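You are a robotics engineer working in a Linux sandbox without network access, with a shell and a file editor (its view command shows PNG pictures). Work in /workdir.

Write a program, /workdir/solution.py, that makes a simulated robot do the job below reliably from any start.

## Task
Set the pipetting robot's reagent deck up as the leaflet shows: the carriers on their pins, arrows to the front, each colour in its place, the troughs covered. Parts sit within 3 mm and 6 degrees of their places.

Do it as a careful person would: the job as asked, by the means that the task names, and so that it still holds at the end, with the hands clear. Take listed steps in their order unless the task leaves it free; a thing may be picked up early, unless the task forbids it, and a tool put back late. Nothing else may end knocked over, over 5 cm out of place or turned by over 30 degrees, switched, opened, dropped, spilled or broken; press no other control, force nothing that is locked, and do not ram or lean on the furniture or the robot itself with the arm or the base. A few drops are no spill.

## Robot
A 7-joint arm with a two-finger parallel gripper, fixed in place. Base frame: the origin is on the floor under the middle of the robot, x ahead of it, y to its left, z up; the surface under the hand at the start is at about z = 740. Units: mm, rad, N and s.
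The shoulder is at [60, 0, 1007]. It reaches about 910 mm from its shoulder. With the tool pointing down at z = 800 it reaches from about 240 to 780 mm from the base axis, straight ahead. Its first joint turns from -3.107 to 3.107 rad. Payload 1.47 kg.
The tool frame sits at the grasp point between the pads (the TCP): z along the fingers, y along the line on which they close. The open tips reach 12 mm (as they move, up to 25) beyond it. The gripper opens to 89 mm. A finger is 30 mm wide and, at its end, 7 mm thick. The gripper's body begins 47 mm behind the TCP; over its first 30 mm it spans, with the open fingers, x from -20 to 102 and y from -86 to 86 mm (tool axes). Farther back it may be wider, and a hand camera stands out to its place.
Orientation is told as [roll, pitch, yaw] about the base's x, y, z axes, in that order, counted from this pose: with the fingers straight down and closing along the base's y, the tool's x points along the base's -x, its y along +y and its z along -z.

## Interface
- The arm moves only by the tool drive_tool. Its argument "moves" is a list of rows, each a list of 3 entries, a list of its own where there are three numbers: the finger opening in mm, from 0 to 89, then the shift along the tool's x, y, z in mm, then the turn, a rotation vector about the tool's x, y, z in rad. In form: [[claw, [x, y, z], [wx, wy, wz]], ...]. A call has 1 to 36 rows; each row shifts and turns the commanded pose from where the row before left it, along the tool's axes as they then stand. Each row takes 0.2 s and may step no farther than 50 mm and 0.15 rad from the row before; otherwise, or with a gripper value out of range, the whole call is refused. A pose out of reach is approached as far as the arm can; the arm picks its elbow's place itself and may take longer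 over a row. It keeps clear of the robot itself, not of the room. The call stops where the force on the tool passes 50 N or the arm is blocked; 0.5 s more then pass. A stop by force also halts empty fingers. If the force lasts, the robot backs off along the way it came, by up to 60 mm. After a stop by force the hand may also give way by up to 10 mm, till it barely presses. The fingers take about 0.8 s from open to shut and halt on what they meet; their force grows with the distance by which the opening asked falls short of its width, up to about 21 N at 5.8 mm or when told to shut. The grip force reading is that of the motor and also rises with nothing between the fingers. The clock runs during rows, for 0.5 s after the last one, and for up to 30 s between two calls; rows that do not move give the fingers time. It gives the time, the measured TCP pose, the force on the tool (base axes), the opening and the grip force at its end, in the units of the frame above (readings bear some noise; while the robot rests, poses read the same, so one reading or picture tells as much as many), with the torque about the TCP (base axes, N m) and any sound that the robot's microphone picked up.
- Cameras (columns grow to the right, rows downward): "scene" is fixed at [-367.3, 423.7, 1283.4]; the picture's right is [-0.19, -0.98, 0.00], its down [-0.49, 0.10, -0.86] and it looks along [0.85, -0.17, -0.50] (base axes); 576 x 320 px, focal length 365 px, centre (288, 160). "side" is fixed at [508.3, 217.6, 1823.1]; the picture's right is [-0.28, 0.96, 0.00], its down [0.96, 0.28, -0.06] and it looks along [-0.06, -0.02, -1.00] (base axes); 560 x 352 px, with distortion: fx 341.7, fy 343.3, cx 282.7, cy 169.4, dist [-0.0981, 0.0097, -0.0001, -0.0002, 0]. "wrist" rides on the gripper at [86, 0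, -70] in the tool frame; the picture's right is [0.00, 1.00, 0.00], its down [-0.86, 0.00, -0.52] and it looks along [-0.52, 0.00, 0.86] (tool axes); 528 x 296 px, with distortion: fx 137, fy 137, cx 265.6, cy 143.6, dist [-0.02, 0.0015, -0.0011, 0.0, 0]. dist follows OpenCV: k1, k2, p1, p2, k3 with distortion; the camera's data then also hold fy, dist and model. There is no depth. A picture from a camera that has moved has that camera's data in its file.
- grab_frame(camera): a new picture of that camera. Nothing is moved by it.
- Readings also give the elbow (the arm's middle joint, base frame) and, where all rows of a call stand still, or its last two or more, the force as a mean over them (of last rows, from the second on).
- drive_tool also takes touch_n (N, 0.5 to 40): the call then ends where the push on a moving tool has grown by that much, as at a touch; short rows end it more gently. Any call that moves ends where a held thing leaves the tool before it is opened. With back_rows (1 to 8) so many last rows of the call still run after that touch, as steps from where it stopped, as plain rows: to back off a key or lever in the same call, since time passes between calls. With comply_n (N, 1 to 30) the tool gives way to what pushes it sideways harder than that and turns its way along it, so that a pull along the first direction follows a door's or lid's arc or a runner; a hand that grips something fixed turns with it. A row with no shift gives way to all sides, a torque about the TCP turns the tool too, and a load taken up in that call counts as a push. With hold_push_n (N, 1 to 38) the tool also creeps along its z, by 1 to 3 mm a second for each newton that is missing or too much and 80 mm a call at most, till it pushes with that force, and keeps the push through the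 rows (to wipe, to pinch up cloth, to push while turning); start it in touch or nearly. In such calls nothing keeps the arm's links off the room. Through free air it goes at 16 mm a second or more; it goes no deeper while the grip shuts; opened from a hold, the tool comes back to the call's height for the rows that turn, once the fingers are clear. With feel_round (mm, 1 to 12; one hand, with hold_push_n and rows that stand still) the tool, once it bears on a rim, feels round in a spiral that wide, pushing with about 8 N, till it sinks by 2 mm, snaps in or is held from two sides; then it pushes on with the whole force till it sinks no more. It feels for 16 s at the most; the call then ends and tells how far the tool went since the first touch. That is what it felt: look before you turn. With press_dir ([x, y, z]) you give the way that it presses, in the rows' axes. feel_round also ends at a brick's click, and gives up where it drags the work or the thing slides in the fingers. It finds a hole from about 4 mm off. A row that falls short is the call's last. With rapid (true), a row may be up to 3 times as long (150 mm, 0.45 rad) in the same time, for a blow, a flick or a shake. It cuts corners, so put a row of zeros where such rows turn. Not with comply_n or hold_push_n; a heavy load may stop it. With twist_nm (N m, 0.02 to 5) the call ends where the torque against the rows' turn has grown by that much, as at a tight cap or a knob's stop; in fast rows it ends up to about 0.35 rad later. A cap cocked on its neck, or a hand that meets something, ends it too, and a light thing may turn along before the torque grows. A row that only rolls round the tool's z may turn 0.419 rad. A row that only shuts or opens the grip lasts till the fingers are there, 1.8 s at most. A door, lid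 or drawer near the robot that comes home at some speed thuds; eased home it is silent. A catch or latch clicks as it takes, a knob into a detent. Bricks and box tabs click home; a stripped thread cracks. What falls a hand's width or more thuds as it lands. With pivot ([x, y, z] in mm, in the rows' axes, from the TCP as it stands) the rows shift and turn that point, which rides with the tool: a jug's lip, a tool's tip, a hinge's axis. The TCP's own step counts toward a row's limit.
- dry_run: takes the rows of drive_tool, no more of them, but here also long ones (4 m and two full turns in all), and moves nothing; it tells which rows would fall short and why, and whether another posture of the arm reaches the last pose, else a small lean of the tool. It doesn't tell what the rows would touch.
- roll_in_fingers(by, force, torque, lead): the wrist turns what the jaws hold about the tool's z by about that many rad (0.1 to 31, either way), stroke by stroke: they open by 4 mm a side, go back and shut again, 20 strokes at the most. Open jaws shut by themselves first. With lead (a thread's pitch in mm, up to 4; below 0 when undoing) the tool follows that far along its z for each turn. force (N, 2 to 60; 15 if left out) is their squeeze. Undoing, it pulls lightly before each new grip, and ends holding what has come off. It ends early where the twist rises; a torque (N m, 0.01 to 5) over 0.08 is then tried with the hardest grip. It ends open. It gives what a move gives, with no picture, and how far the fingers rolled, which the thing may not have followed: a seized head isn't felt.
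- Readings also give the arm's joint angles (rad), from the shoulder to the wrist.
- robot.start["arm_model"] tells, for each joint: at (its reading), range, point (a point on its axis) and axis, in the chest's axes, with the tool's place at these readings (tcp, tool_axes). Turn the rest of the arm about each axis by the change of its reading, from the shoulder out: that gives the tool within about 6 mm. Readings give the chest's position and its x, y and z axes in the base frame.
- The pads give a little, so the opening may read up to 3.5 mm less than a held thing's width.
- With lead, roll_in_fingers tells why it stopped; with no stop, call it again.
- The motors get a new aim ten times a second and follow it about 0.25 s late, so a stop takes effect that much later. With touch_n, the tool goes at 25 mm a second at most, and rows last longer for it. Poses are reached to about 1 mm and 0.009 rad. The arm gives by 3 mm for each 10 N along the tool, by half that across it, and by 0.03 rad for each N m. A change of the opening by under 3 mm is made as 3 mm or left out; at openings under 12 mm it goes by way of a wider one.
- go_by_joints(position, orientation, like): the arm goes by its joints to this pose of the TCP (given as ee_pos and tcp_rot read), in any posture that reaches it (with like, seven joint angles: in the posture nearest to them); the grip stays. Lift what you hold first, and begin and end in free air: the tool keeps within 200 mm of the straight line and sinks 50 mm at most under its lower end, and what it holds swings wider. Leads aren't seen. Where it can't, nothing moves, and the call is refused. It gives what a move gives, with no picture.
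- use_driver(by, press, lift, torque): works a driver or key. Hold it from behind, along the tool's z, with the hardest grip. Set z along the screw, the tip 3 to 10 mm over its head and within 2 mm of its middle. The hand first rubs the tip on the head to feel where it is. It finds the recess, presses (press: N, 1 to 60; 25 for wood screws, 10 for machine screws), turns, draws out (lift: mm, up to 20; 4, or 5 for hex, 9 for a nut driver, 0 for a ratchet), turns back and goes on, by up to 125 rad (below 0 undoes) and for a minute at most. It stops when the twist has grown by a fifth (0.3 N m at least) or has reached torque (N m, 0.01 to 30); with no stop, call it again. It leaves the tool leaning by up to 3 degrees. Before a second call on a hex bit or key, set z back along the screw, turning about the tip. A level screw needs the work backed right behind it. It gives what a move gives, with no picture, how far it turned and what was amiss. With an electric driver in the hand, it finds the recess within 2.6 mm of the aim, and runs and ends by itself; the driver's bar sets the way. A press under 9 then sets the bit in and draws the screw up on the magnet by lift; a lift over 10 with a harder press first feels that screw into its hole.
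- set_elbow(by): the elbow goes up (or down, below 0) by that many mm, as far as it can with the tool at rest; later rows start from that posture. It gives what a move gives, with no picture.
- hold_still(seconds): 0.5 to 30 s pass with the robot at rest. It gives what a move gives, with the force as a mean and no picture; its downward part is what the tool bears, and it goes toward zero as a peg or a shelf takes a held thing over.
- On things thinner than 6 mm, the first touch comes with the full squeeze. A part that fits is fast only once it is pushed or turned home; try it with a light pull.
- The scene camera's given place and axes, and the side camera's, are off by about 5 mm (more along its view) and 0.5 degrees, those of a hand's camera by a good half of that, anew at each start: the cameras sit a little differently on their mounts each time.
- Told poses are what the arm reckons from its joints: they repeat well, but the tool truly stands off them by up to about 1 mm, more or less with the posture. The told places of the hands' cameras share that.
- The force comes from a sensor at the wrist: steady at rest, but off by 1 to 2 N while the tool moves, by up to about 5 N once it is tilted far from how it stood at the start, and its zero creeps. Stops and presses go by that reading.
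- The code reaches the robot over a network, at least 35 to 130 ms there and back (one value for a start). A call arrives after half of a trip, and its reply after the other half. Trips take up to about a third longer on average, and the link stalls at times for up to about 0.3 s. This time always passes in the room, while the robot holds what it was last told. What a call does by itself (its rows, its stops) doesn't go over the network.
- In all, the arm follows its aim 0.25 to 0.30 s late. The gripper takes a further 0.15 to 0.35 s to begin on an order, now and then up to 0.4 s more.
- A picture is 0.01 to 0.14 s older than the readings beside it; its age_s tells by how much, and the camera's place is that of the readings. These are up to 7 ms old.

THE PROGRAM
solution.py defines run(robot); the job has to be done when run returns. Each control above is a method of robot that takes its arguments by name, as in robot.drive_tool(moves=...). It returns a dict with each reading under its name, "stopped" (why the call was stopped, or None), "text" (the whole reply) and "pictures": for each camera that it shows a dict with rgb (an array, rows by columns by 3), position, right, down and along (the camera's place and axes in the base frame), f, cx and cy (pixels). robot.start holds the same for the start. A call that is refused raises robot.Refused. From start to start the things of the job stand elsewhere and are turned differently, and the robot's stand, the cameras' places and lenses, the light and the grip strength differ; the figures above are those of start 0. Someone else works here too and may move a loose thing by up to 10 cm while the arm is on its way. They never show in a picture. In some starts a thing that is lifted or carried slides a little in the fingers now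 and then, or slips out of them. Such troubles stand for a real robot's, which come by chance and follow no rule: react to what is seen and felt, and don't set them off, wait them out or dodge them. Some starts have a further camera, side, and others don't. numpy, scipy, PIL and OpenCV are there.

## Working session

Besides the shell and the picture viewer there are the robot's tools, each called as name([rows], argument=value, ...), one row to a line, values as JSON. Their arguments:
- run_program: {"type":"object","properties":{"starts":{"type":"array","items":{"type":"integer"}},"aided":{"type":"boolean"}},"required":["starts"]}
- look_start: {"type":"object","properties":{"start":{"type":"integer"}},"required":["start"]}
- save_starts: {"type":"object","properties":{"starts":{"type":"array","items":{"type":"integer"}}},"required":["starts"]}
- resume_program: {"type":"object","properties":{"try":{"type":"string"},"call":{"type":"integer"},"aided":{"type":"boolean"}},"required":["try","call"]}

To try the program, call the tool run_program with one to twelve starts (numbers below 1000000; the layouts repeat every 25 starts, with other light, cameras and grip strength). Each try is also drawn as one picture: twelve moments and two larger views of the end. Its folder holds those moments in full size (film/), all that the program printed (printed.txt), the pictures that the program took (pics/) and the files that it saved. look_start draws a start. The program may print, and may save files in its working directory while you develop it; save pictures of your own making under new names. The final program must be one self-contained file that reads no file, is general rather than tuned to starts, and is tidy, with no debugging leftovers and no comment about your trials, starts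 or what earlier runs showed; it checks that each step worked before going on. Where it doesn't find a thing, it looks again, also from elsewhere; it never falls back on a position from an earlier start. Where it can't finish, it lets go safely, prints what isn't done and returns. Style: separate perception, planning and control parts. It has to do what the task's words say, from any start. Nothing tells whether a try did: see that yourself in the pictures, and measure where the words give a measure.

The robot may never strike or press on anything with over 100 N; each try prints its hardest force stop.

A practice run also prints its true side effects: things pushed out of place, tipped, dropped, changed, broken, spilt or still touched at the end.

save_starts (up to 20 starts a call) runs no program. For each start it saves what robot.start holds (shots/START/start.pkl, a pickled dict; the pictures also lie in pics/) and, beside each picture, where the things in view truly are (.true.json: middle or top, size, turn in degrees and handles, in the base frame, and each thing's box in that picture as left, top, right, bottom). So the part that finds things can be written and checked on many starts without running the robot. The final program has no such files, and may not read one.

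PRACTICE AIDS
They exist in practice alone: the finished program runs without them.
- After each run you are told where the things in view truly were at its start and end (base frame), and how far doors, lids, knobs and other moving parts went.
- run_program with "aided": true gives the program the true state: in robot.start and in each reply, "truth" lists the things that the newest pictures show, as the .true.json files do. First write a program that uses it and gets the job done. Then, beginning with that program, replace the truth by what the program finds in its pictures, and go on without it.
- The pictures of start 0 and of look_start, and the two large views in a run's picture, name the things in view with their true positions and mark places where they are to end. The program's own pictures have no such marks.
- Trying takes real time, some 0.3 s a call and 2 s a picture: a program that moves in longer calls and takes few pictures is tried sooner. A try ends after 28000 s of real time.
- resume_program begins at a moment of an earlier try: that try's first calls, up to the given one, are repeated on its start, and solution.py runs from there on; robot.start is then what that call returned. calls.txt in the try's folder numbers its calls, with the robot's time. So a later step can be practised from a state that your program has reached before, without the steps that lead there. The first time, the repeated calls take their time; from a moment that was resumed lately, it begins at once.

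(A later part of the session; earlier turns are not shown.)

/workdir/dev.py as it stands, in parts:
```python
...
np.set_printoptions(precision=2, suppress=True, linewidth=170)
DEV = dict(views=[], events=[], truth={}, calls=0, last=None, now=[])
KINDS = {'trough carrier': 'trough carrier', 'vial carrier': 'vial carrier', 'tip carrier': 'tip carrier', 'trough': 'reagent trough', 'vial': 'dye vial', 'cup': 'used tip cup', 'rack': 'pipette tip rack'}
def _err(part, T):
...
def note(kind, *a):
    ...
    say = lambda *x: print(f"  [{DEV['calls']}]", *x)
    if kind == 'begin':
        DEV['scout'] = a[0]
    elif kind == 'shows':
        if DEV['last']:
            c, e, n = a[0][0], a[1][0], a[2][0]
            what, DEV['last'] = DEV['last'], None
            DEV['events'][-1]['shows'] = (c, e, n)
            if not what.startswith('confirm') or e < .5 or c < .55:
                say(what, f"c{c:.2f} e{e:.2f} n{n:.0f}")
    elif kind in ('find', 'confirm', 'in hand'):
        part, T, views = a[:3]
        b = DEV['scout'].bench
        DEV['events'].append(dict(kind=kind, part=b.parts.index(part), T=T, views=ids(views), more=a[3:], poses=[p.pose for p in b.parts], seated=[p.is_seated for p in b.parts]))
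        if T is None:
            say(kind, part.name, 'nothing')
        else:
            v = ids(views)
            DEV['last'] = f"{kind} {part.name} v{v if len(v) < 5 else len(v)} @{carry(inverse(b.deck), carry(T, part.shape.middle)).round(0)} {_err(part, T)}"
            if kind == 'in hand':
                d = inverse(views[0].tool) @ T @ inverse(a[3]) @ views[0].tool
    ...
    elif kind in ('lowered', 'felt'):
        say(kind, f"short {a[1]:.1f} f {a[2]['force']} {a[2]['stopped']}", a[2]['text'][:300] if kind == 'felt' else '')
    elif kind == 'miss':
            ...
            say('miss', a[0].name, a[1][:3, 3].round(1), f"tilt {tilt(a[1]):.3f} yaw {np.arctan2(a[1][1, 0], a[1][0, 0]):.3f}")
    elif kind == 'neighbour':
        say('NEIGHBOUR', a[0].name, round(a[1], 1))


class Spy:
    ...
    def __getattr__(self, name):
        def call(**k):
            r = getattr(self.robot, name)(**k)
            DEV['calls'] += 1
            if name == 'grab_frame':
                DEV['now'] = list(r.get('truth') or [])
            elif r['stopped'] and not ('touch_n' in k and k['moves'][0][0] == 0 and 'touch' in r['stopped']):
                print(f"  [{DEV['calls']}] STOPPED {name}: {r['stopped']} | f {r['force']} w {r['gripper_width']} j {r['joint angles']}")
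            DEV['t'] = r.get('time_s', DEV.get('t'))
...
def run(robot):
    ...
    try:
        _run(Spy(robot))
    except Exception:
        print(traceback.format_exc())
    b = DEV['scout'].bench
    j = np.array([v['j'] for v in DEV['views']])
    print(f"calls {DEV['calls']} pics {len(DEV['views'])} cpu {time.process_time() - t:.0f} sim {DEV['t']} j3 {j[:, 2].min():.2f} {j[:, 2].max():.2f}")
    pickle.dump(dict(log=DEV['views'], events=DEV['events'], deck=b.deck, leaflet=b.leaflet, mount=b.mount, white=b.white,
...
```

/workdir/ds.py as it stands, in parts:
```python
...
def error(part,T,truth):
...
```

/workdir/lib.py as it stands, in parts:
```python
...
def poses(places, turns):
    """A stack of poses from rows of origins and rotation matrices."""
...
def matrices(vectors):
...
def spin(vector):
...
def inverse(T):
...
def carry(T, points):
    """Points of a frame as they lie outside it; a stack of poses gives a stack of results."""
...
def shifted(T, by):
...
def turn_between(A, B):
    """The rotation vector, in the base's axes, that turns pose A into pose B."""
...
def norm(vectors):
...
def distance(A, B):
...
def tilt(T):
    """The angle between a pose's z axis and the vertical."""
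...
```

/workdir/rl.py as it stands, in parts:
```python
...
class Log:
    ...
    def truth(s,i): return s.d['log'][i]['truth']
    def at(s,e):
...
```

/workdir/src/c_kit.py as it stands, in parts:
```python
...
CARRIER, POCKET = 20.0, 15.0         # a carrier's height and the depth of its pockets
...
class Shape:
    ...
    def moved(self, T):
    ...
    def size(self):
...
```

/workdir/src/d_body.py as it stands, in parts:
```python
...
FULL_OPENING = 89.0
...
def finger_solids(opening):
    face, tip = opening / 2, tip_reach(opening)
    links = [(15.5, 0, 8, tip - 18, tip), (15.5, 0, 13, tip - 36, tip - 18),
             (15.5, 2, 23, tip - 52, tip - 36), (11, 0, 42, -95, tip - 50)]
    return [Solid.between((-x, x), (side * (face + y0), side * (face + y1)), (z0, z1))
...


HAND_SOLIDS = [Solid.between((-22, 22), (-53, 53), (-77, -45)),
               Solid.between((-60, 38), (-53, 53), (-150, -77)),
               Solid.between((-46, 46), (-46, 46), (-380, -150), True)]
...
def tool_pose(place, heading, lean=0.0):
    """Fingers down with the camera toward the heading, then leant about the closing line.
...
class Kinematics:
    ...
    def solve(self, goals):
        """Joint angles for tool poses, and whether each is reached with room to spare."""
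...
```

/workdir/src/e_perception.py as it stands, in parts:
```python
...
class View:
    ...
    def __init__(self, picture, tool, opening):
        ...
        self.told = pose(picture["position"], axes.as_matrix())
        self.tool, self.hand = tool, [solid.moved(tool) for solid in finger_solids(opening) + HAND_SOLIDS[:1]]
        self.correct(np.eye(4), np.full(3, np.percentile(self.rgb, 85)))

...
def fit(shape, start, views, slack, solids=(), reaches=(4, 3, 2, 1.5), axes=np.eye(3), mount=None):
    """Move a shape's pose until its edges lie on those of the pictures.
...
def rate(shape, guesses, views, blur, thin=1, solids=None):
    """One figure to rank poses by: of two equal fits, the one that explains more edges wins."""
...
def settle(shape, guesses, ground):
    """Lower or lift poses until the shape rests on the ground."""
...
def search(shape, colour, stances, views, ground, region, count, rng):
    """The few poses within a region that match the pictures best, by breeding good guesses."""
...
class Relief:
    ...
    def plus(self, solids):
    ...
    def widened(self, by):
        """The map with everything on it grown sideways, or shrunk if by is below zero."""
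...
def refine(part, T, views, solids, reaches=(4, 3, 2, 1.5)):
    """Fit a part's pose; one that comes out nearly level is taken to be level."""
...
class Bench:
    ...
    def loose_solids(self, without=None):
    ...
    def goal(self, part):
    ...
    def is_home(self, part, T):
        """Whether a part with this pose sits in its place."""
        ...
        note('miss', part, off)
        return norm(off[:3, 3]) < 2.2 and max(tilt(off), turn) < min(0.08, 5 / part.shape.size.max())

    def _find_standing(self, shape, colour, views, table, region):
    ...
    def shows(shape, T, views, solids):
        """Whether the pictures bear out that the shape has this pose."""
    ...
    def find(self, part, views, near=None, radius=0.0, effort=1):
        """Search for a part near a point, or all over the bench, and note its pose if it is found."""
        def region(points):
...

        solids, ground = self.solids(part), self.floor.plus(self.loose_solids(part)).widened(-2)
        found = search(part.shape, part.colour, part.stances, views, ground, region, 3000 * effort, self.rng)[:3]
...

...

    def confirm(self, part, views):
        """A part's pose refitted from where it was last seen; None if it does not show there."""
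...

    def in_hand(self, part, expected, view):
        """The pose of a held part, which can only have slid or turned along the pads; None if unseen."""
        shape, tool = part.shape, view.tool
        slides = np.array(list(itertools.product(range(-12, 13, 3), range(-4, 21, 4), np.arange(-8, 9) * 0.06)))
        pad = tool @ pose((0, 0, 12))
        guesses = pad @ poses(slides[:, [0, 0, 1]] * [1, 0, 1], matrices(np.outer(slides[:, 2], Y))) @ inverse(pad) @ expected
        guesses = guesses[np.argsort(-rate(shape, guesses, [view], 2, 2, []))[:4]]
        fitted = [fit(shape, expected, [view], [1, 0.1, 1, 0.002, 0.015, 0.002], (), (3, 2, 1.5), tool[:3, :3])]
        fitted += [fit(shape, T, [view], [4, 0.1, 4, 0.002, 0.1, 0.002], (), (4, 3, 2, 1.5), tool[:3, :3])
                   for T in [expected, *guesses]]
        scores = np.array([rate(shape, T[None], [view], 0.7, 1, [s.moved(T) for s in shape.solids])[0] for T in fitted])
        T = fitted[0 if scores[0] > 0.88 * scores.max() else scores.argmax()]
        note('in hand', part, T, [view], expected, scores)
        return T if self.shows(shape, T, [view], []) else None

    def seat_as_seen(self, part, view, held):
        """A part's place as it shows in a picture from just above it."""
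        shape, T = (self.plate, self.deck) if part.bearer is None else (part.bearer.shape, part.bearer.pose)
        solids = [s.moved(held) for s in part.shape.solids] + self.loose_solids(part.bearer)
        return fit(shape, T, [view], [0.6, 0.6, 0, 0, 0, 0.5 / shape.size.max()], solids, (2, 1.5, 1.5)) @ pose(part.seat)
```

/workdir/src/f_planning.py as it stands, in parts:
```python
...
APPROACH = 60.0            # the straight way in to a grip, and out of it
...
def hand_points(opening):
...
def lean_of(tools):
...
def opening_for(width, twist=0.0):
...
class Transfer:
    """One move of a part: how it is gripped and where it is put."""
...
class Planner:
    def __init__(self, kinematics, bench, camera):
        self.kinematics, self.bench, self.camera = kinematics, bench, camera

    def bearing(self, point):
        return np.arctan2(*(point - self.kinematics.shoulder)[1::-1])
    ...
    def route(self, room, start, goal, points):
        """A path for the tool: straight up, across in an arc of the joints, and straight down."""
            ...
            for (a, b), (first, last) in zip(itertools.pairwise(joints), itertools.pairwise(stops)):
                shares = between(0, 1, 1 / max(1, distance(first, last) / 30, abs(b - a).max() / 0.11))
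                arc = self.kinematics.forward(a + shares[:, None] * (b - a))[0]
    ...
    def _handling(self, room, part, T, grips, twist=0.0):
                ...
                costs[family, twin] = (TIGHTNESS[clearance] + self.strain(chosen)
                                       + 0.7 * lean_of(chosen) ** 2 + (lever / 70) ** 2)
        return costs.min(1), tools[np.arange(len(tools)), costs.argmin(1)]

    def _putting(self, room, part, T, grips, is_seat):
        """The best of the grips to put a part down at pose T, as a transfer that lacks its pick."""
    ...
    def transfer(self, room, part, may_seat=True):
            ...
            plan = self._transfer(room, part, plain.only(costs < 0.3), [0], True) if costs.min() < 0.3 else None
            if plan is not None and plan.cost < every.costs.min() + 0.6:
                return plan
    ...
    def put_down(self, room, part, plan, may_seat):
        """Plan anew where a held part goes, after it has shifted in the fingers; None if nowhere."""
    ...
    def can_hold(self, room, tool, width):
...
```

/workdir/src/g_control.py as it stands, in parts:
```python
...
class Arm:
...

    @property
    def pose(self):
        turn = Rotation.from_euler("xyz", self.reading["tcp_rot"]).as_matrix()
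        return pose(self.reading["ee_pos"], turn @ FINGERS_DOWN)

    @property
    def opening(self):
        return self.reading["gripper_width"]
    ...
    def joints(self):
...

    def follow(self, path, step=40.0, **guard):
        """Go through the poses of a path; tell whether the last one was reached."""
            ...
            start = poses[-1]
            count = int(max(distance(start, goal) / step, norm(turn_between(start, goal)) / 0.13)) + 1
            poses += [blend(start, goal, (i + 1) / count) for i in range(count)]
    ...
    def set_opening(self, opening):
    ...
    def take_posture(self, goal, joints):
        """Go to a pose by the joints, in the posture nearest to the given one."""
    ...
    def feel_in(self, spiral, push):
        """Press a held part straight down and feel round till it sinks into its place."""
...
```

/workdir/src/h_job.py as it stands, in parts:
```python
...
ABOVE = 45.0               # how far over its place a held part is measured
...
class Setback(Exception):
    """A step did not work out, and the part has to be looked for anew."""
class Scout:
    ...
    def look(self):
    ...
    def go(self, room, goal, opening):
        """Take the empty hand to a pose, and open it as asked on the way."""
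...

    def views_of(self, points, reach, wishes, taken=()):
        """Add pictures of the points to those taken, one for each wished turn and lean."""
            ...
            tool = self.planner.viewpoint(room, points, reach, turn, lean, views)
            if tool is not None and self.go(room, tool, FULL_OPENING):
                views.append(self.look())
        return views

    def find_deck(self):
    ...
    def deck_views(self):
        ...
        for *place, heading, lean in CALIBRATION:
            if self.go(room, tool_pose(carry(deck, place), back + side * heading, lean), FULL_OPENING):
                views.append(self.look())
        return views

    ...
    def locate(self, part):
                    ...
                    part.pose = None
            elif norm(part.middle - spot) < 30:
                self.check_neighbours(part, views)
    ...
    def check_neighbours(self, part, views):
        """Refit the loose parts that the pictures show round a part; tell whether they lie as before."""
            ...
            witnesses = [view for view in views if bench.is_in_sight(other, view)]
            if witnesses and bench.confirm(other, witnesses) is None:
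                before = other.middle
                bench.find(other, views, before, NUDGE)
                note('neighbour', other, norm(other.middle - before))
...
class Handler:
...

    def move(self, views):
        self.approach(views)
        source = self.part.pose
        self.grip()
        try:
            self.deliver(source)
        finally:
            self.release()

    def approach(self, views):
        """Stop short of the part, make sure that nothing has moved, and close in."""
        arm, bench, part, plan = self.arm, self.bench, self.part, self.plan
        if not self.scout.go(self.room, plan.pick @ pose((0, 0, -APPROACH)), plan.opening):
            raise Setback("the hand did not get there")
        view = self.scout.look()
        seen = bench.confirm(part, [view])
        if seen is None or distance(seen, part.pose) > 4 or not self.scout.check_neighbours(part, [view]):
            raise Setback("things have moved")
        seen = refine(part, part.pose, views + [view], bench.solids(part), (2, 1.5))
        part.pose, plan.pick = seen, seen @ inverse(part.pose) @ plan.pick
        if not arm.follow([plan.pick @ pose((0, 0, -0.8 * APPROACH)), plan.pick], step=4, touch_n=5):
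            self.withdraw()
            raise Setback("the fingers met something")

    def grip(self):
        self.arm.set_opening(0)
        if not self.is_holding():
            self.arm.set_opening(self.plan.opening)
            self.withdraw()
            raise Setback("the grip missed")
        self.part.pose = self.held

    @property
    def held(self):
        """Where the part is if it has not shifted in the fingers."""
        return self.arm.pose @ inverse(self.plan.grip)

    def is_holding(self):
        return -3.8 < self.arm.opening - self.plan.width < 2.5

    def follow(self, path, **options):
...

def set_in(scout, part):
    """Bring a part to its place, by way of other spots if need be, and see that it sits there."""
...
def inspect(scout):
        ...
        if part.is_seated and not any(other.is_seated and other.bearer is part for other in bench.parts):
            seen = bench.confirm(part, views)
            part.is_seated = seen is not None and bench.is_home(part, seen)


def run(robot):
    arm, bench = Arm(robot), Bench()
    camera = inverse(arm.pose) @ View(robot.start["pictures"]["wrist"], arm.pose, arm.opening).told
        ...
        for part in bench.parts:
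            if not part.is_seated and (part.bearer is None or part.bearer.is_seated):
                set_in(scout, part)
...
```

```bash
cd /workdir && python - <<'EOF'
def sub(f,*pairs):
    s=open(f).read()
    for a,b in zip(pairs[::2],pairs[1::2]):
        assert a in s,(f,a)
        s=s.replace(a,b)
    open(f,'w').write(s)
def cut(f,a,b,new):
    s=open(f).read();i=s.index(a);j=s.index(b,i) if b else len(s)
    open(f,'w').write(s[:i]+new+s[j:])
open('ed.py','w').write('''def sub(f,*pairs):
    s=open(f).read()
    for a,b in zip(pairs[::2],pairs[1::2]):
        assert a in s,(f,a)
        s=s.replace(a,b)
    open(f,'w').write(s)
def cut(f,a,b,new):
    s=open(f).read();i=s.index(a);j=s.index(b,i) if b else len(s)
    open(f,'w').write(s[:i]+new+s[j:])
''')
sub('src/d_body.py',"""    links = [(15.5, 0, 8, tip - 18, tip), (15.5, 0, 13, tip - 36, tip - 18),
             (15.5, 2, 23, tip - 52, tip - 36), (11, 0, 42, -95, tip - 50)]""",
"""    links = [(15.5, 0, 7.5, tip - 7, tip), (15.5, 0, 14.3, tip - 38, tip - 7),
             (15.5, 2, 23, tip - 52, tip - 38), (11, 0, 42, -95, tip - 50)]""")
P='src/e_perception.py'
sub(P,"        self.tool, self.hand = tool, [solid.moved(tool) for solid in finger_solids(opening) + HAND_SOLIDS[:1]]",
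"        self.tool, self.opening = tool, opening\n        self.hand = [solid.moved(tool) for solid in finger_solids(opening) + HAND_SOLIDS[:1]]",
"""        return norm(off[:3, 3]) < 2.2 and max(tilt(off), turn) < min(0.08, 5 / part.shape.size.max())
""","""        return norm(off[:2, 3]) < 4 and abs(off[2, 3]) < 2.3 and max(tilt(off), turn) < min(0.09, 5 / part.shape.size.max())
""")
cut(P,"        solids, ground = self.solids(part), self.floor.plus","    def confirm(",'''        def merit(T):
            return rate(part.shape, T[None], views, 0.7, 1, [s.moved(T) for s in part.shape.solids] + solids)[0]

        solids, ground = self.solids(part), self.floor.plus(self.loose_solids(part)).widened(-2)
        found = search(part.shape, part.colour, part.stances, views, ground, region, 3000 * effort, self.rng)[:3]
        found += [] if part.pose is None else [part.pose]
        best = max((refine(part, T, views, solids) for T in found), key=merit, default=None)
        if best is not None and part.symmetry == 1:
            best = max(best, refine(part, best @ spin(Z * np.pi), views, solids), key=merit)
        if near is not None and part.can_be_seated and region(self.goal(part)[:3, 3]):
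            home = fit(part.shape, self.goal(part), views, [0.6, 0.6, 0.1, 0, 0, 0.01], solids, (2.5, 1.5))
            note('home', part, home, best, merit)
            best = home if best is None or merit(home) > 0.85 * merit(best) else best
        note('find', part, best, views)
        if best is None or not self.shows(part.shape, best, views, solids):
            return False
        part.pose = best
        return True

''')
cut(P,"    def in_hand(","    def seat_as_seen(",'''    def in_hand(self, part, expected, view):
        """The pose of a held part, which can only have slid or turned along the pads; None if unseen.

        Edges right beside the dark pads are left out, since shade blurs them.
        """
        shape, tool = part.shape, view.tool
        pads = [solid.moved(tool) for solid in finger_solids(view.opening - 3)]
        slides = np.array(list(itertools.product(range(-12, 13, 3), range(-4, 21, 2), np.arange(-8, 9) * 0.06)))
        pivot = tool @ pose((0, 0, 12))
        guesses = pivot @ poses(slides[:, [0, 0, 1]] * [1, 0, 1], matrices(np.outer(slides[:, 2], Y))) @ inverse(pivot) @ expected
        odds = 1 / (1 + 0.01 * abs(slides[:, 0]) + 0.2 * abs(slides[:, 2]))
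        best = np.argsort(-odds * rate(shape, guesses, [view], 1.2, 1, pads))[:6]
        fitted = [fit(shape, expected, [view], [0.25, 0.1, 0.25, 0.002, 0.003, 0.002], pads, (2.5, 1.5), tool[:3, :3])]
        fitted += [fit(shape, T, [view], [0.4, 0.1, 1, 0.002, 0.02, 0.002], pads, (3, 2, 1.5), tool[:3, :3]) for T in guesses[best]]
        scores = [rate(shape, T[None], [view], 0.7, 1, [s.moved(T) for s in shape.solids] + pads)[0] for T in fitted]
        T = fitted[np.argmax(scores * np.r_[1.12, odds[best]])]
        note('in hand', part, T, [view], expected, np.array(scores))
        return T if self.shows(shape, T, [view], pads) else None

''')
sub('src/c_kit.py',"""    @property
    def middle(self):
        return carry(self.pose""","""    @property
    def can_be_seated(self):
        return self.bearer is None or self.bearer.is_seated

    @property
    def middle(self):
        return carry(self.pose""")
F='src/f_planning.py'
sub(F,"        self.kinematics, self.bench, self.camera = kinematics, bench, camera\n",
"        self.kinematics, self.bench, self.camera = kinematics, bench, camera\n        self.failures = []          # tool poses at which a grip did not work\n",
"""                                       + 0.7 * lean_of(chosen) ** 2 + (lever / 70) ** 2)
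""","""                                       + 0.7 * lean_of(chosen) ** 2 + (lever / 70) ** 2)
        for failure in self.failures:
            costs += 1.5 / (1 + (((tools - failure) / [0.4, 0.4, 0.4, 10]) ** 2).sum((-1, -2)))
""","plan.cost < every.costs.min() + 0.6","plan.cost < 0.8",
"distance(first, last) / 30, abs(b - a).max() / 0.11","distance(first, last) / 38, abs(b - a).max() / 0.125")
sub('src/g_control.py',"step=40.0","step=48.0","/ 0.13)) + 1","/ 0.145)) + 1")
H='src/h_job.py'
sub(H,"""            if tool is not None and self.go(room, tool, FULL_OPENING):
                views.append(self.look())
        return views
""","""            views += self.look_from(room, tool) if tool is not None else []
        return views
""","""            if self.go(room, tool_pose(carry(deck, place), back + side * heading, lean), FULL_OPENING):
                views.append(self.look())
""","""            views += self.look_from(room, tool_pose(carry(deck, place), back + side * heading, lean))
""","""    def views_of(self""","""    def look_from(self, room, tool):
        \"\"\"A list with the view from a free pose, empty if the hand does not get there.

        Straight moves let the elbow creep sideways, so it is put back here where there is room.
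        \"\"\"
        arrived = self.go(room, tool, FULL_OPENING)
        if abs(self.arm.joints[2]) > 0.45:
            self.arm.take_posture(self.arm.aim, self.planner.kinematics.solve([self.arm.aim])[0][0])
        return [self.look()] if arrived else []

    def views_of(self""",
"elif norm(part.middle - spot) < 30:","elif norm(part.middle - spot) < 60:",
"""            if witnesses and bench.confirm(other, witnesses) is None:
                before = other.middle
""","""            seen, before = bench.confirm(other, witnesses) if witnesses else other.pose, other.middle
            if seen is not None and len(witnesses) > 1:
                other.pose = seen
            elif seen is None:
""","(part.bearer is None or part.bearer.is_seated)","part.can_be_seated",
"""            seen = bench.confirm(part, views)
            part.is_seated = seen is not None and bench.is_home(part, seen)
""","""            part.is_seated = bench.find(part, views, part.middle, 20) and bench.is_home(part, part.pose)
            if part.is_seated:
                part.pose = bench.goal(part)
""")
cut(H,"    def move(self, views):","def set_in(",'''    def move(self, views):
        self.approach(views)
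        source = self.part.pose
        try:
            self.grip()
            self.deliver(source)
        finally:
            self.arm.set_opening(max(self.plan.opening or 0, opening_for(self.plan.width)) if self.part.pose is source else opening_for(self.plan.width))
            self.withdraw()

    def withdraw(self):
        self.arm.follow([self.arm.aim @ pose((0, 0, -APPROACH))], step=15)

    def is_there(self, view):
        seen = self.bench.confirm(self.part, [view])
        return seen is not None and norm(carry(seen, self.part.shape.middle) - self.part.middle) < 7

    def approach(self, views):
        """Stop short of the part, make sure that nothing has moved, close in and look once more."""
        arm, part, plan = self.arm, self.part, self.plan
        if not self.scout.go(self.room, plan.pick @ pose((0, 0, -APPROACH)), plan.opening):
            self.planner.failures.append(plan.pick)
            raise Setback("the hand did not get there")
        view = self.scout.look()
        if not (self.is_there(view) and self.scout.check_neighbours(part, [view])):
            raise Setback("things have moved")
        seen = refine(part, part.pose, views + [view], self.bench.solids(part), (2, 1.5))
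        part.pose, plan.pick = seen, seen @ inverse(part.pose) @ plan.pick
        arrived = arm.follow([plan.pick @ pose((0, 0, -0.8 * APPROACH)), plan.pick], step=4.5, touch_n=5)
        if not (arrived and self.is_there(self.scout.look())):
            self.planner.failures.append(plan.pick)
            self.withdraw()
            raise Setback("it is not between the fingers" if arrived else "the fingers met something")

    def grip(self):
        self.arm.set_opening(0)
        if not self.is_holding():
            self.planner.failures.append(self.plan.pick)
            raise Setback("the grip missed")

    @property
    def held(self):
        """Where the part is if it has not shifted in the fingers."""
        return self.arm.pose @ inverse(self.plan.grip)

    def is_holding(self):
        return -3.8 < self.arm.opening - self.plan.width < 2.5

    def follow(self, path, **options):
        """Move with the part in hand; tell whether the end of the path was reached."""
        arrived = self.arm.follow(path, **options)
        self.part.pose = self.held
        if not self.is_holding():
            self.part.pose = settle(self.part.shape, self.held[None], self.bench.floor)[0]
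            raise Setback("it slipped out of the fingers")
        return arrived

    def deliver(self, source):
        """Bring the held part to its target; failing that to a free spot, or back to its source."""
        for attempt in range(7):
            self.follow([shifted(self.arm.aim, 20 * Z)], step=5, touch_n=15)
            if attempt == 4:
                self.may_seat = False
                self.retarget(source)
            if self.carry_over():
                tool = self.measure(source)
                if tool is not None and self.lower(tool):
                    return
        self.follow([shifted(self.arm.aim, -200 * Z)], step=4, touch_n=5)
        raise Setback("it does not go down into place")

    def carry_over(self):
        plan = self.plan
        above = shifted(plan.target @ plan.grip, ABOVE * Z)
        points = np.vstack([hand_points(plan.width), carry(inverse(plan.grip), self.part.shape.corners)])
        path = [above] if self.is_over(above) else self.planner.route(self.room, self.arm.aim, above, points)
        return path is not None and self.follow(path)

    def is_over(self, tool):
        return norm((tool - self.arm.aim)[:2, 3]) < 15 and norm(turn_between(tool, self.arm.aim)) < 0.15

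    def measure(self, source):
        """Look how the part sits in the fingers and where its place is; give the tool's pose
        for putting it there, or None if the hand has to go elsewhere first.
        """
        plan, part, view = self.plan, self.part, self.scout.look()
        held = self.bench.in_hand(part, self.held, view)
        held = self.held if held is None else held
        plan.grip, target = inverse(held) @ view.tool, plan.target
        if plan.is_seat:
            target = self.bench.seat_as_seen(part, view, held) @ inverse(self.bench.goal(part)) @ target
        tool = target @ plan.grip
        if not self.planner.can_hold(self.room, tool, plan.width):
            self.retarget(source)
            return None
        return tool if self.is_over(tool) else None

    def retarget(self, source):
        plan = self.planner.put_down(self.room, self.part, self.plan, self.may_seat)
        self.plan = plan or Transfer(0, self.plan.grip, self.plan.width, source, False)

    def lower(self, tool):
        """Lower the part till it touches; tell whether it went far enough down to be let go."""
        self.follow([shifted(tool, (ABOVE - 10) * Z), shifted(tool, -1.5 * Z)], step=3.2, touch_n=7)
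        short = self.arm.pose[2, 3] - tool[2, 3]
        note('lowered', self.part, short, self.arm.reading)
        if self.plan.is_seat and 4 < short < POCKET + 6:
            self.arm.feel_in(5, 10)
            short = self.arm.pose[2, 3] - tool[2, 3]
            note('felt', self.part, short, self.arm.reading)
            self.part.pose = self.held
        return short < 4


''')
sub(H,"self.arm.set_opening(max(self.plan.opening or 0, opening_for(self.plan.width)) if self.part.pose is source else opening_for(self.plan.width))","self.arm.set_opening(max(opening_for(self.plan.width), self.arm.opening + 6))")
sub('dev.py',"""a[2]['stopped']}", a[2]['text'][:300] if kind == 'felt' else '')""","""str(a[2]['stopped'])[:60]}")""",
"""    elif kind == 'neighbour':""","""    elif kind == 'home':
        DEV['home'] = f" home {a[3](a[1]):.2f} free {a[3](a[2]) if a[2] is not None else 0:.2f}"
    elif kind == 'neighbour':""",
"""{_err(part, T)}"
""","""{_err(part, T)}" + DEV.pop('home', '')
""",
"""            DEV['calls'] += 1
""","""            DEV['calls'] += 1
            if DEV['calls'] > 520:
                raise KeyboardInterrupt
""","    except Exception:\n","    except BaseException:\n",
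"""k['moves'][0][0] == 0 and 'touch' in r['stopped']""","""k['moves'][0][0] == 0 and 'as much as' in r['stopped']""",
"{r['stopped']} | f","{r['stopped'][:70]} | f",
"if not what.startswith('confirm') or e < .5 or c < .55:","if not what.startswith('confirm') or e < .33 or c < .45 or n < 20:",
"""    print(f"calls {DEV""","""    for line in DEV['said']:
        print(line)
    print(f"calls {DEV""","last=None,","last=None, said=[],",
"def run(robot):\n    t =","""_print = print


def print(*a):
    if a and isinstance(a[0], str) and not a[0].startswith((' ', 'calls', '*', 'Trace')):
        DEV['said'].append(f"* [{DEV['calls']}] {a[0]}")
    _print(*a)


def run(robot):
    t =""","for line in DEV['said']:\n        print(line)","_print('\\n'.join(DEV['said'][-25:]))")
EOF
./build.sh lib; ./build.sh dev.py; python -c "import solution"; export OMP_NUM_THREADS=1 OPENBLAS_NUM_THREADS=1; cat > q3.py <<'EOF'
"""replay in-hand events"""
from rl import *
info={}
lib.note=lambda k,*a: info.__setitem__(k,a)
for name in sys.argv[1:]:
  L=Log(name)
  for e in L.ev:
    if e['kind']!='in hand': continue
    p,(V,)=L.at(e);ex=e['more'][0];t0=time.time();T=L.b.in_hand(p,ex,V);dt=time.time()-t0;T2=info['in hand'][1];R=V.tool[:3,:3].T
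    d,dy,dt_,t=error(p,T2,L.truth(e['views'][0]));d0=error(p,ex,L.truth(e['views'][0]))[0]
    print(name,e['views'],f'{p.name:24s}','true slide',(R@-d0).round(1),'tilt',t['tilt'],'| err',(R@d).round(1),f'tilt {np.degrees(tilt(T2)):.0f}',info['in hand'][4].round(1),'shows',np.round(np.ravel(info['shows']),2),'' if T is not None else 'NONE',f'{dt:.1f}s')
EOF
python q3.py 009 | head -50
```

```text
009 [74] tip carrier              true slide [-0.3 -0.5 -1.2] tilt 0 | err [-0.1  0.3  0.8] tilt 0 [5.3 5.3 5.3 3.6 3.9 3.5 4.3] shows [  0.69   0.62 132.  ]  0.9s
009 [85] used tip cup             true slide [ 0.8 -0.5  0.2] tilt 0 | err [-0.7  0.5 -0. ] tilt 0 [2.5 2.7 2.8 2.9 2.8 2.7 2.6] shows [ 0.88  0.33 57.  ]  0.5s
009 [91] tip rack                 true slide [ 0.3 -0.3 -0.4] tilt 0 | err [-0.5  0.3  0.3] tilt 0 [2.4 2.6 2.3 2.3 1.9 1.5 2.2] shows [ 0.83  0.47 31.  ]  0.4s
009 [106] trough carrier           true slide [ 0.9 -0.8  0.3] tilt 0 | err [-0.5  0.6 -0.2] tilt 0 [6.4 6.4 4.4 6.4 4.4 4.7 4.9] shows [  0.87   0.57 142.  ]  0.8s
009 [117] vial carrier             true slide [ 0.6 -0.4 -0.5] tilt 0 | err [-0.3  0.3  0.5] tilt 0 [7.  7.1 5.9 7.  5.5 6.6 5.7] shows [  0.92   0.66 115.  ]  0.8s
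009 [123] white trough             true slide [ 0.7 -0.4  0.2] tilt 0 | err [-0.6  0.3 -0. ] tilt 0 [3.9 3.9 3.8 3.8 3.7 3.2 3.4] shows [ 0.9   0.47 70.  ]  0.5s
009 [129] brown trough             true slide [ 0.1 -0.4  5.1] tilt 0 | err [-0.2  0.3  0. ] tilt 1 [1.4 2.3 2.3 2.3 2.4 2.3 2. ] shows [ 0.51  0.48 70.  ]  0.5s
009 [135] lid of the white trough  true slide [-0.7 -0.  -0.6] tilt 1 | err [-2.2  0.   2.8] tilt 0 [1.2 1.7 1.6 1.3 1.3 1.4 1.3] shows [ 0.48  0.52 39.  ]  0.5s
009 [139] lid of the white trough  true slide [ 0.2  0.1 -1.1] tilt 0 | err [-2.8 -0.1  2.3] tilt 1 [0.9 1.7 1.6 1.6 1.7 1.2 1.4] shows [ 0.48  0.51 39.  ]  0.5s
009 [143] lid of the white trough  true slide [ 0.5 -0.8 -1.9] tilt 1 | err [-3.4  0.7  3.8] tilt 1 [1.  1.6 1.6 1.4 1.5 1.6 1.2] shows [ 0.48  0.49 39.  ]  0.4s
009 [147] lid of the white trough  true slide [ 0.5 -0.5 -1.5] tilt 0 | err [-0.5  0.4  0.1] tilt 0 [1.3 1.6 1.4 1.4 1.6 1.6 1.5] shows [ 0.5   0.46 38.  ]  0.4s
009 [151] lid of the white trough  true slide [ 0.6 -0.2 -1.5] tilt 1 | err [-0.7  0.2  1.4] tilt 0 [1.5 1.7 1.7 1.6 1.4 1.5 1.6] shows [ 0.48  0.47 38.  ]  0.4s
009 [155] lid of the white trough  true slide [ 0.4  0.2 -1.5] tilt 1 | err [-0.5 -0.2  1.4] tilt 0 [1.5 1.5 1.5 1.4 1.5 1.5 1.4] shows [ 0.46  0.47 38.  ]  0.4s
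009 [156] lid of the white trough  true slide [ 0.8 -0.6 -1.7] tilt 0 | err [-0.9  0.6  1.7] tilt 0 [1.5 1.6 1.5 1.6 1.6 1.6 1.4] shows [ 0.48  0.46 38.  ]  0.4s
009 [160] lid of the white trough  true slide [-0.   0.1 -1.4] tilt 1 | err [-2.9 -0.1  3.4] tilt 1 [1.3 1.8 1.7 1.6 1.5 1.2 1.6] shows [ 0.5   0.51 39.  ]  0.5s
009 [164] lid of the white trough  true slide [ 0.1 -0.1 -2.1] tilt 0 | err [-0.1  0.   0.2] tilt 0 [1.1 1.5 1.4 1.4 1.5 1.5 1.3] shows [ 0.48  0.47 38.  ]  0.5s
009 [168] lid of the white trough  true slide [ 0.7 -0.3 -1.7] tilt 1 | err [-0.8  0.3 -0. ] tilt 0 [1.3 1.6 1.6 1.6 1.5 1.2 1.5] shows [ 0.47  0.49 38.  ]  0.5s
009 [172] lid of the brown trough  true slide [ 0.8 -0.9  1.1] tilt 0 | err [-0.6  0.8 -1. ] tilt 0 [1.7 1.7 1.8 1.6 1.6 1.7 1.8] shows [ 0.54  0.45 38.  ]  0.5s
009 [178] red vial                 true slide [ 1.  -0.1 -1.1] tilt 1 | err [-11.8   0.1  11.1] tilt 6 [0.6 1.2 1.3 1.3 1.2 1.1 1.1] shows [ 0.58  0.32 38.  ]  0.5s
009 [179] red vial                 true slide [ 4.7 -0.1 -3.1] tilt 1 | err [-4.6  0.1  3.2] tilt 0 [1.2 1.2 1.3 1.3 1.3 1.1 1.3] shows [ 0.58  0.34 30.  ]  0.5s
009 [205] yellow vial              true slide [ 0.6  0.2 -0.4] tilt 0 | err [-0.7 -0.2  0.3] tilt 0 [1.4 1.6 1.1 1.6 1.  1.1 1.5] shows [ 0.65  0.33 31.  ]  0.5s
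009 [206] yellow vial              true slide [ 3.5 -0.8 -3.1] tilt 1 | err [-3.5  0.8  3.1] tilt 0 [1.5 1.6 1.5 1.5 1.5 1.4 1.3] shows [ 0.7   0.34 31.  ]  0.5s
009 [210] yellow vial              true slide [ 0.4 -1.2 11.2] tilt 2 | err [-3.4  1.2  2.1] tilt 0 [0.4 1.4 1.4 1.7 1.4 1.5 1.6] shows [ 0.72  0.3  43.  ]  0.5s
009 [211] yellow vial              true slide [17.7 -0.8 -2.4] tilt 24 | err [-7.1  0.8  7.1] tilt 24 [0.8 1.1 1.1 1.1 1.9 1.8 1.2] shows [ 0.75  0.32 45.  ]  0.4s
009 [218] yellow vial              true slide [ 0.1 -0.3 -1.6] tilt 94 | err [-4.5  0.3  6.1] tilt 88 [1.5 2.5 2.5 2.4 2.4 2.4 2.4] shows [ 0.7   0.42 58.  ]  0.5s
009 [219] yellow vial              true slide [ 3.   0.4 -4. ] tilt 94 | err [-3.  -0.4  4. ] tilt 93 [2.3 2.4 2.3 2.4 2.3 2.3 2.3] shows [ 0.69  0.43 48.  ]  0.5s
009 [220] yellow vial              true slide [ 3.4 -0.4 -3.9] tilt 94 | err [-3.4  0.4  3.9] tilt 93 [2.5 2.5 2.4 2.5 2.5 2.5 2.4] shows [ 0.73  0.44 49.  ]  0.5s
009 [221] yellow vial              true slide [ 3.2 -0.3 -3.3] tilt 94 | err [-3.2  0.3  3.2] tilt 93 [2.4 2.4 2.5 2.4 2.3 2.2 2.4] shows [ 0.7   0.44 47.  ]  0.5s
009 [222] yellow vial              true slide [ 3.5  0.1 -3.4] tilt 94 | err [-3.4 -0.1  3.5] tilt 93 [2.1 2.3 2.3 2.3 2.2 2.2 2.1] shows [ 0.63  0.44 48.  ]  0.5s
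009 [223] yellow vial              true slide [ 2.3 -0.1 -3.5] tilt 94 | err [-2.3  0.1  3.5] tilt 93 [2.3 2.2 2.3 2.3 2.3 2.2 2.3] shows [ 0.67  0.44 49.  ]  0.5s
009 [224] yellow vial              true slide [ 2.4 -0.1 -3.2] tilt 95 | err [-2.4  0.1  3.1] tilt 92 [2.2 2.3 2.2 2.2 2.2 2.1 2.1] shows [ 0.63  0.42 53.  ]  0.5s
009 [247] blue vial                true slide [ 0.4 -0.  -1.3] tilt 0 | err [-3.4  0.   3.2] tilt 0 [0.9 1.3 1.3 1.1 1.2 1.1 1.3] shows [ 0.61  0.31 35.  ]  0.4s
009 [269] red vial                 true slide [4.  0.3 4.4] tilt 8 | err [-6.  -0.3  5.3] tilt 4 [0.2 1.6 1.6 1.6 1.7 1.6 1.5] shows [ 0.65  0.32 45.  ]  0.5s
009 [270] red vial                 true slide [-0.5  0.1  3.9] tilt 6 | err [-5.5 -0.1  3.7] tilt 0 [1.2 1.6 1.7 1.7 1.7 1.5 1.7] shows [ 0.65  0.34 44.  ]  0.5s
009 [273] red vial                 true slide [ 1.7 -0.5  9.9] tilt 12 | err [-5.8  0.5  4.5] tilt 10 [0.4 1.5 1.4 1.5 1.5 1.5 1.4] shows [ 0.65  0.3  45.  ]  0.4s
009 [274] red vial                 true slide [11.4 -0.7  9.5] tilt 33 | err [-13.9   0.7  -7.1] tilt 18 [0.6 0.8 0.7 0.8 0.4 0.7 0.8] shows [ 0.51  0.21 33.  ] NONE 0.4s
009 [278] red vial                 true slide [ 0.4  0.7 -0.1] tilt 88 | err [-2.6 -0.6  3.2] tilt 95 [2.2 2.8 2.8 2.8 2.6 2.7 2.6] shows [ 0.8   0.45 49.  ]  0.5s
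009 [279] red vial                 true slide [-0.2  0.8 -1. ] tilt 88 | err [-2.8 -0.7  4.3] tilt 99 [2.3 2.8 2.8 2.9 2.7 2.7 2.6] shows [ 0.81  0.46 47.  ]  0.5s
009 [280] red vial                 true slide [ 1.6  0.4 -1.8] tilt 88 | err [-1.6 -0.4  1.8] tilt 97 [2.9 2.9 2.8 2.7 2.6 2.8 2.8] shows [ 0.77  0.48 48.  ]  0.5s
009 [281] red vial                 true slide [ 1.2  0.  -1.7] tilt 88 | err [-1.2 -0.   1.8] tilt 97 [2.8 2.8 2.8 2.9 2.9 2.7 2.7] shows [ 0.78  0.47 48.  ]  0.5s
009 [282] red vial                 true slide [ 1.   0.7 -1.3] tilt 88 | err [-0.9 -0.7  1.4] tilt 97 [2.7 2.8 2.8 2.8 2.9 2.7 2.6] shows [ 0.78  0.46 48.  ]  0.5s
009 [283] red vial                 true slide [ 0.7  0.6 -1.9] tilt 88 | err [-0.7 -0.6  1.8] tilt 97 [2.7 2.8 2.7 2.6 2.6 2.5 2.5] shows [ 0.76  0.47 48.  ]  0.5s
009 [284] red vial                 true slide [ 1.1 -0.  -1.1] tilt 89 | err [-1.   0.1  1.1] tilt 96 [2.7 2.8 2.8 2.6 2.7 2.6 2.7] shows [ 0.75  0.48 48.  ]  0.5s
009 [332] green vial               true slide [-0.2 -0.3 -0.5] tilt 0 | err [-2.8  0.3  1.9] tilt 1 [1.  1.1 1.4 1.4 1.4 1.2 1.1] shows [ 0.55  0.42 31.  ]  0.4s
009 [333] green vial               true slide [ 2.7 -0.1 -1.8] tilt 2 | err [-2.7  0.1  1.8] tilt 0 [1.2 1.  1.3 1.2 0.9 1.3 0.9] shows [ 0.57  0.34 31.  ]  0.4s
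009 [340] green vial               true slide [ 0.3  0.  -1.6] tilt 0 | err [-3.4 -0.1  2.9] tilt 0 [0.9 1.1 1.4 1.4 1.2 1.4 1.1] shows [ 0.55  0.41 31.  ]  0.4s
```

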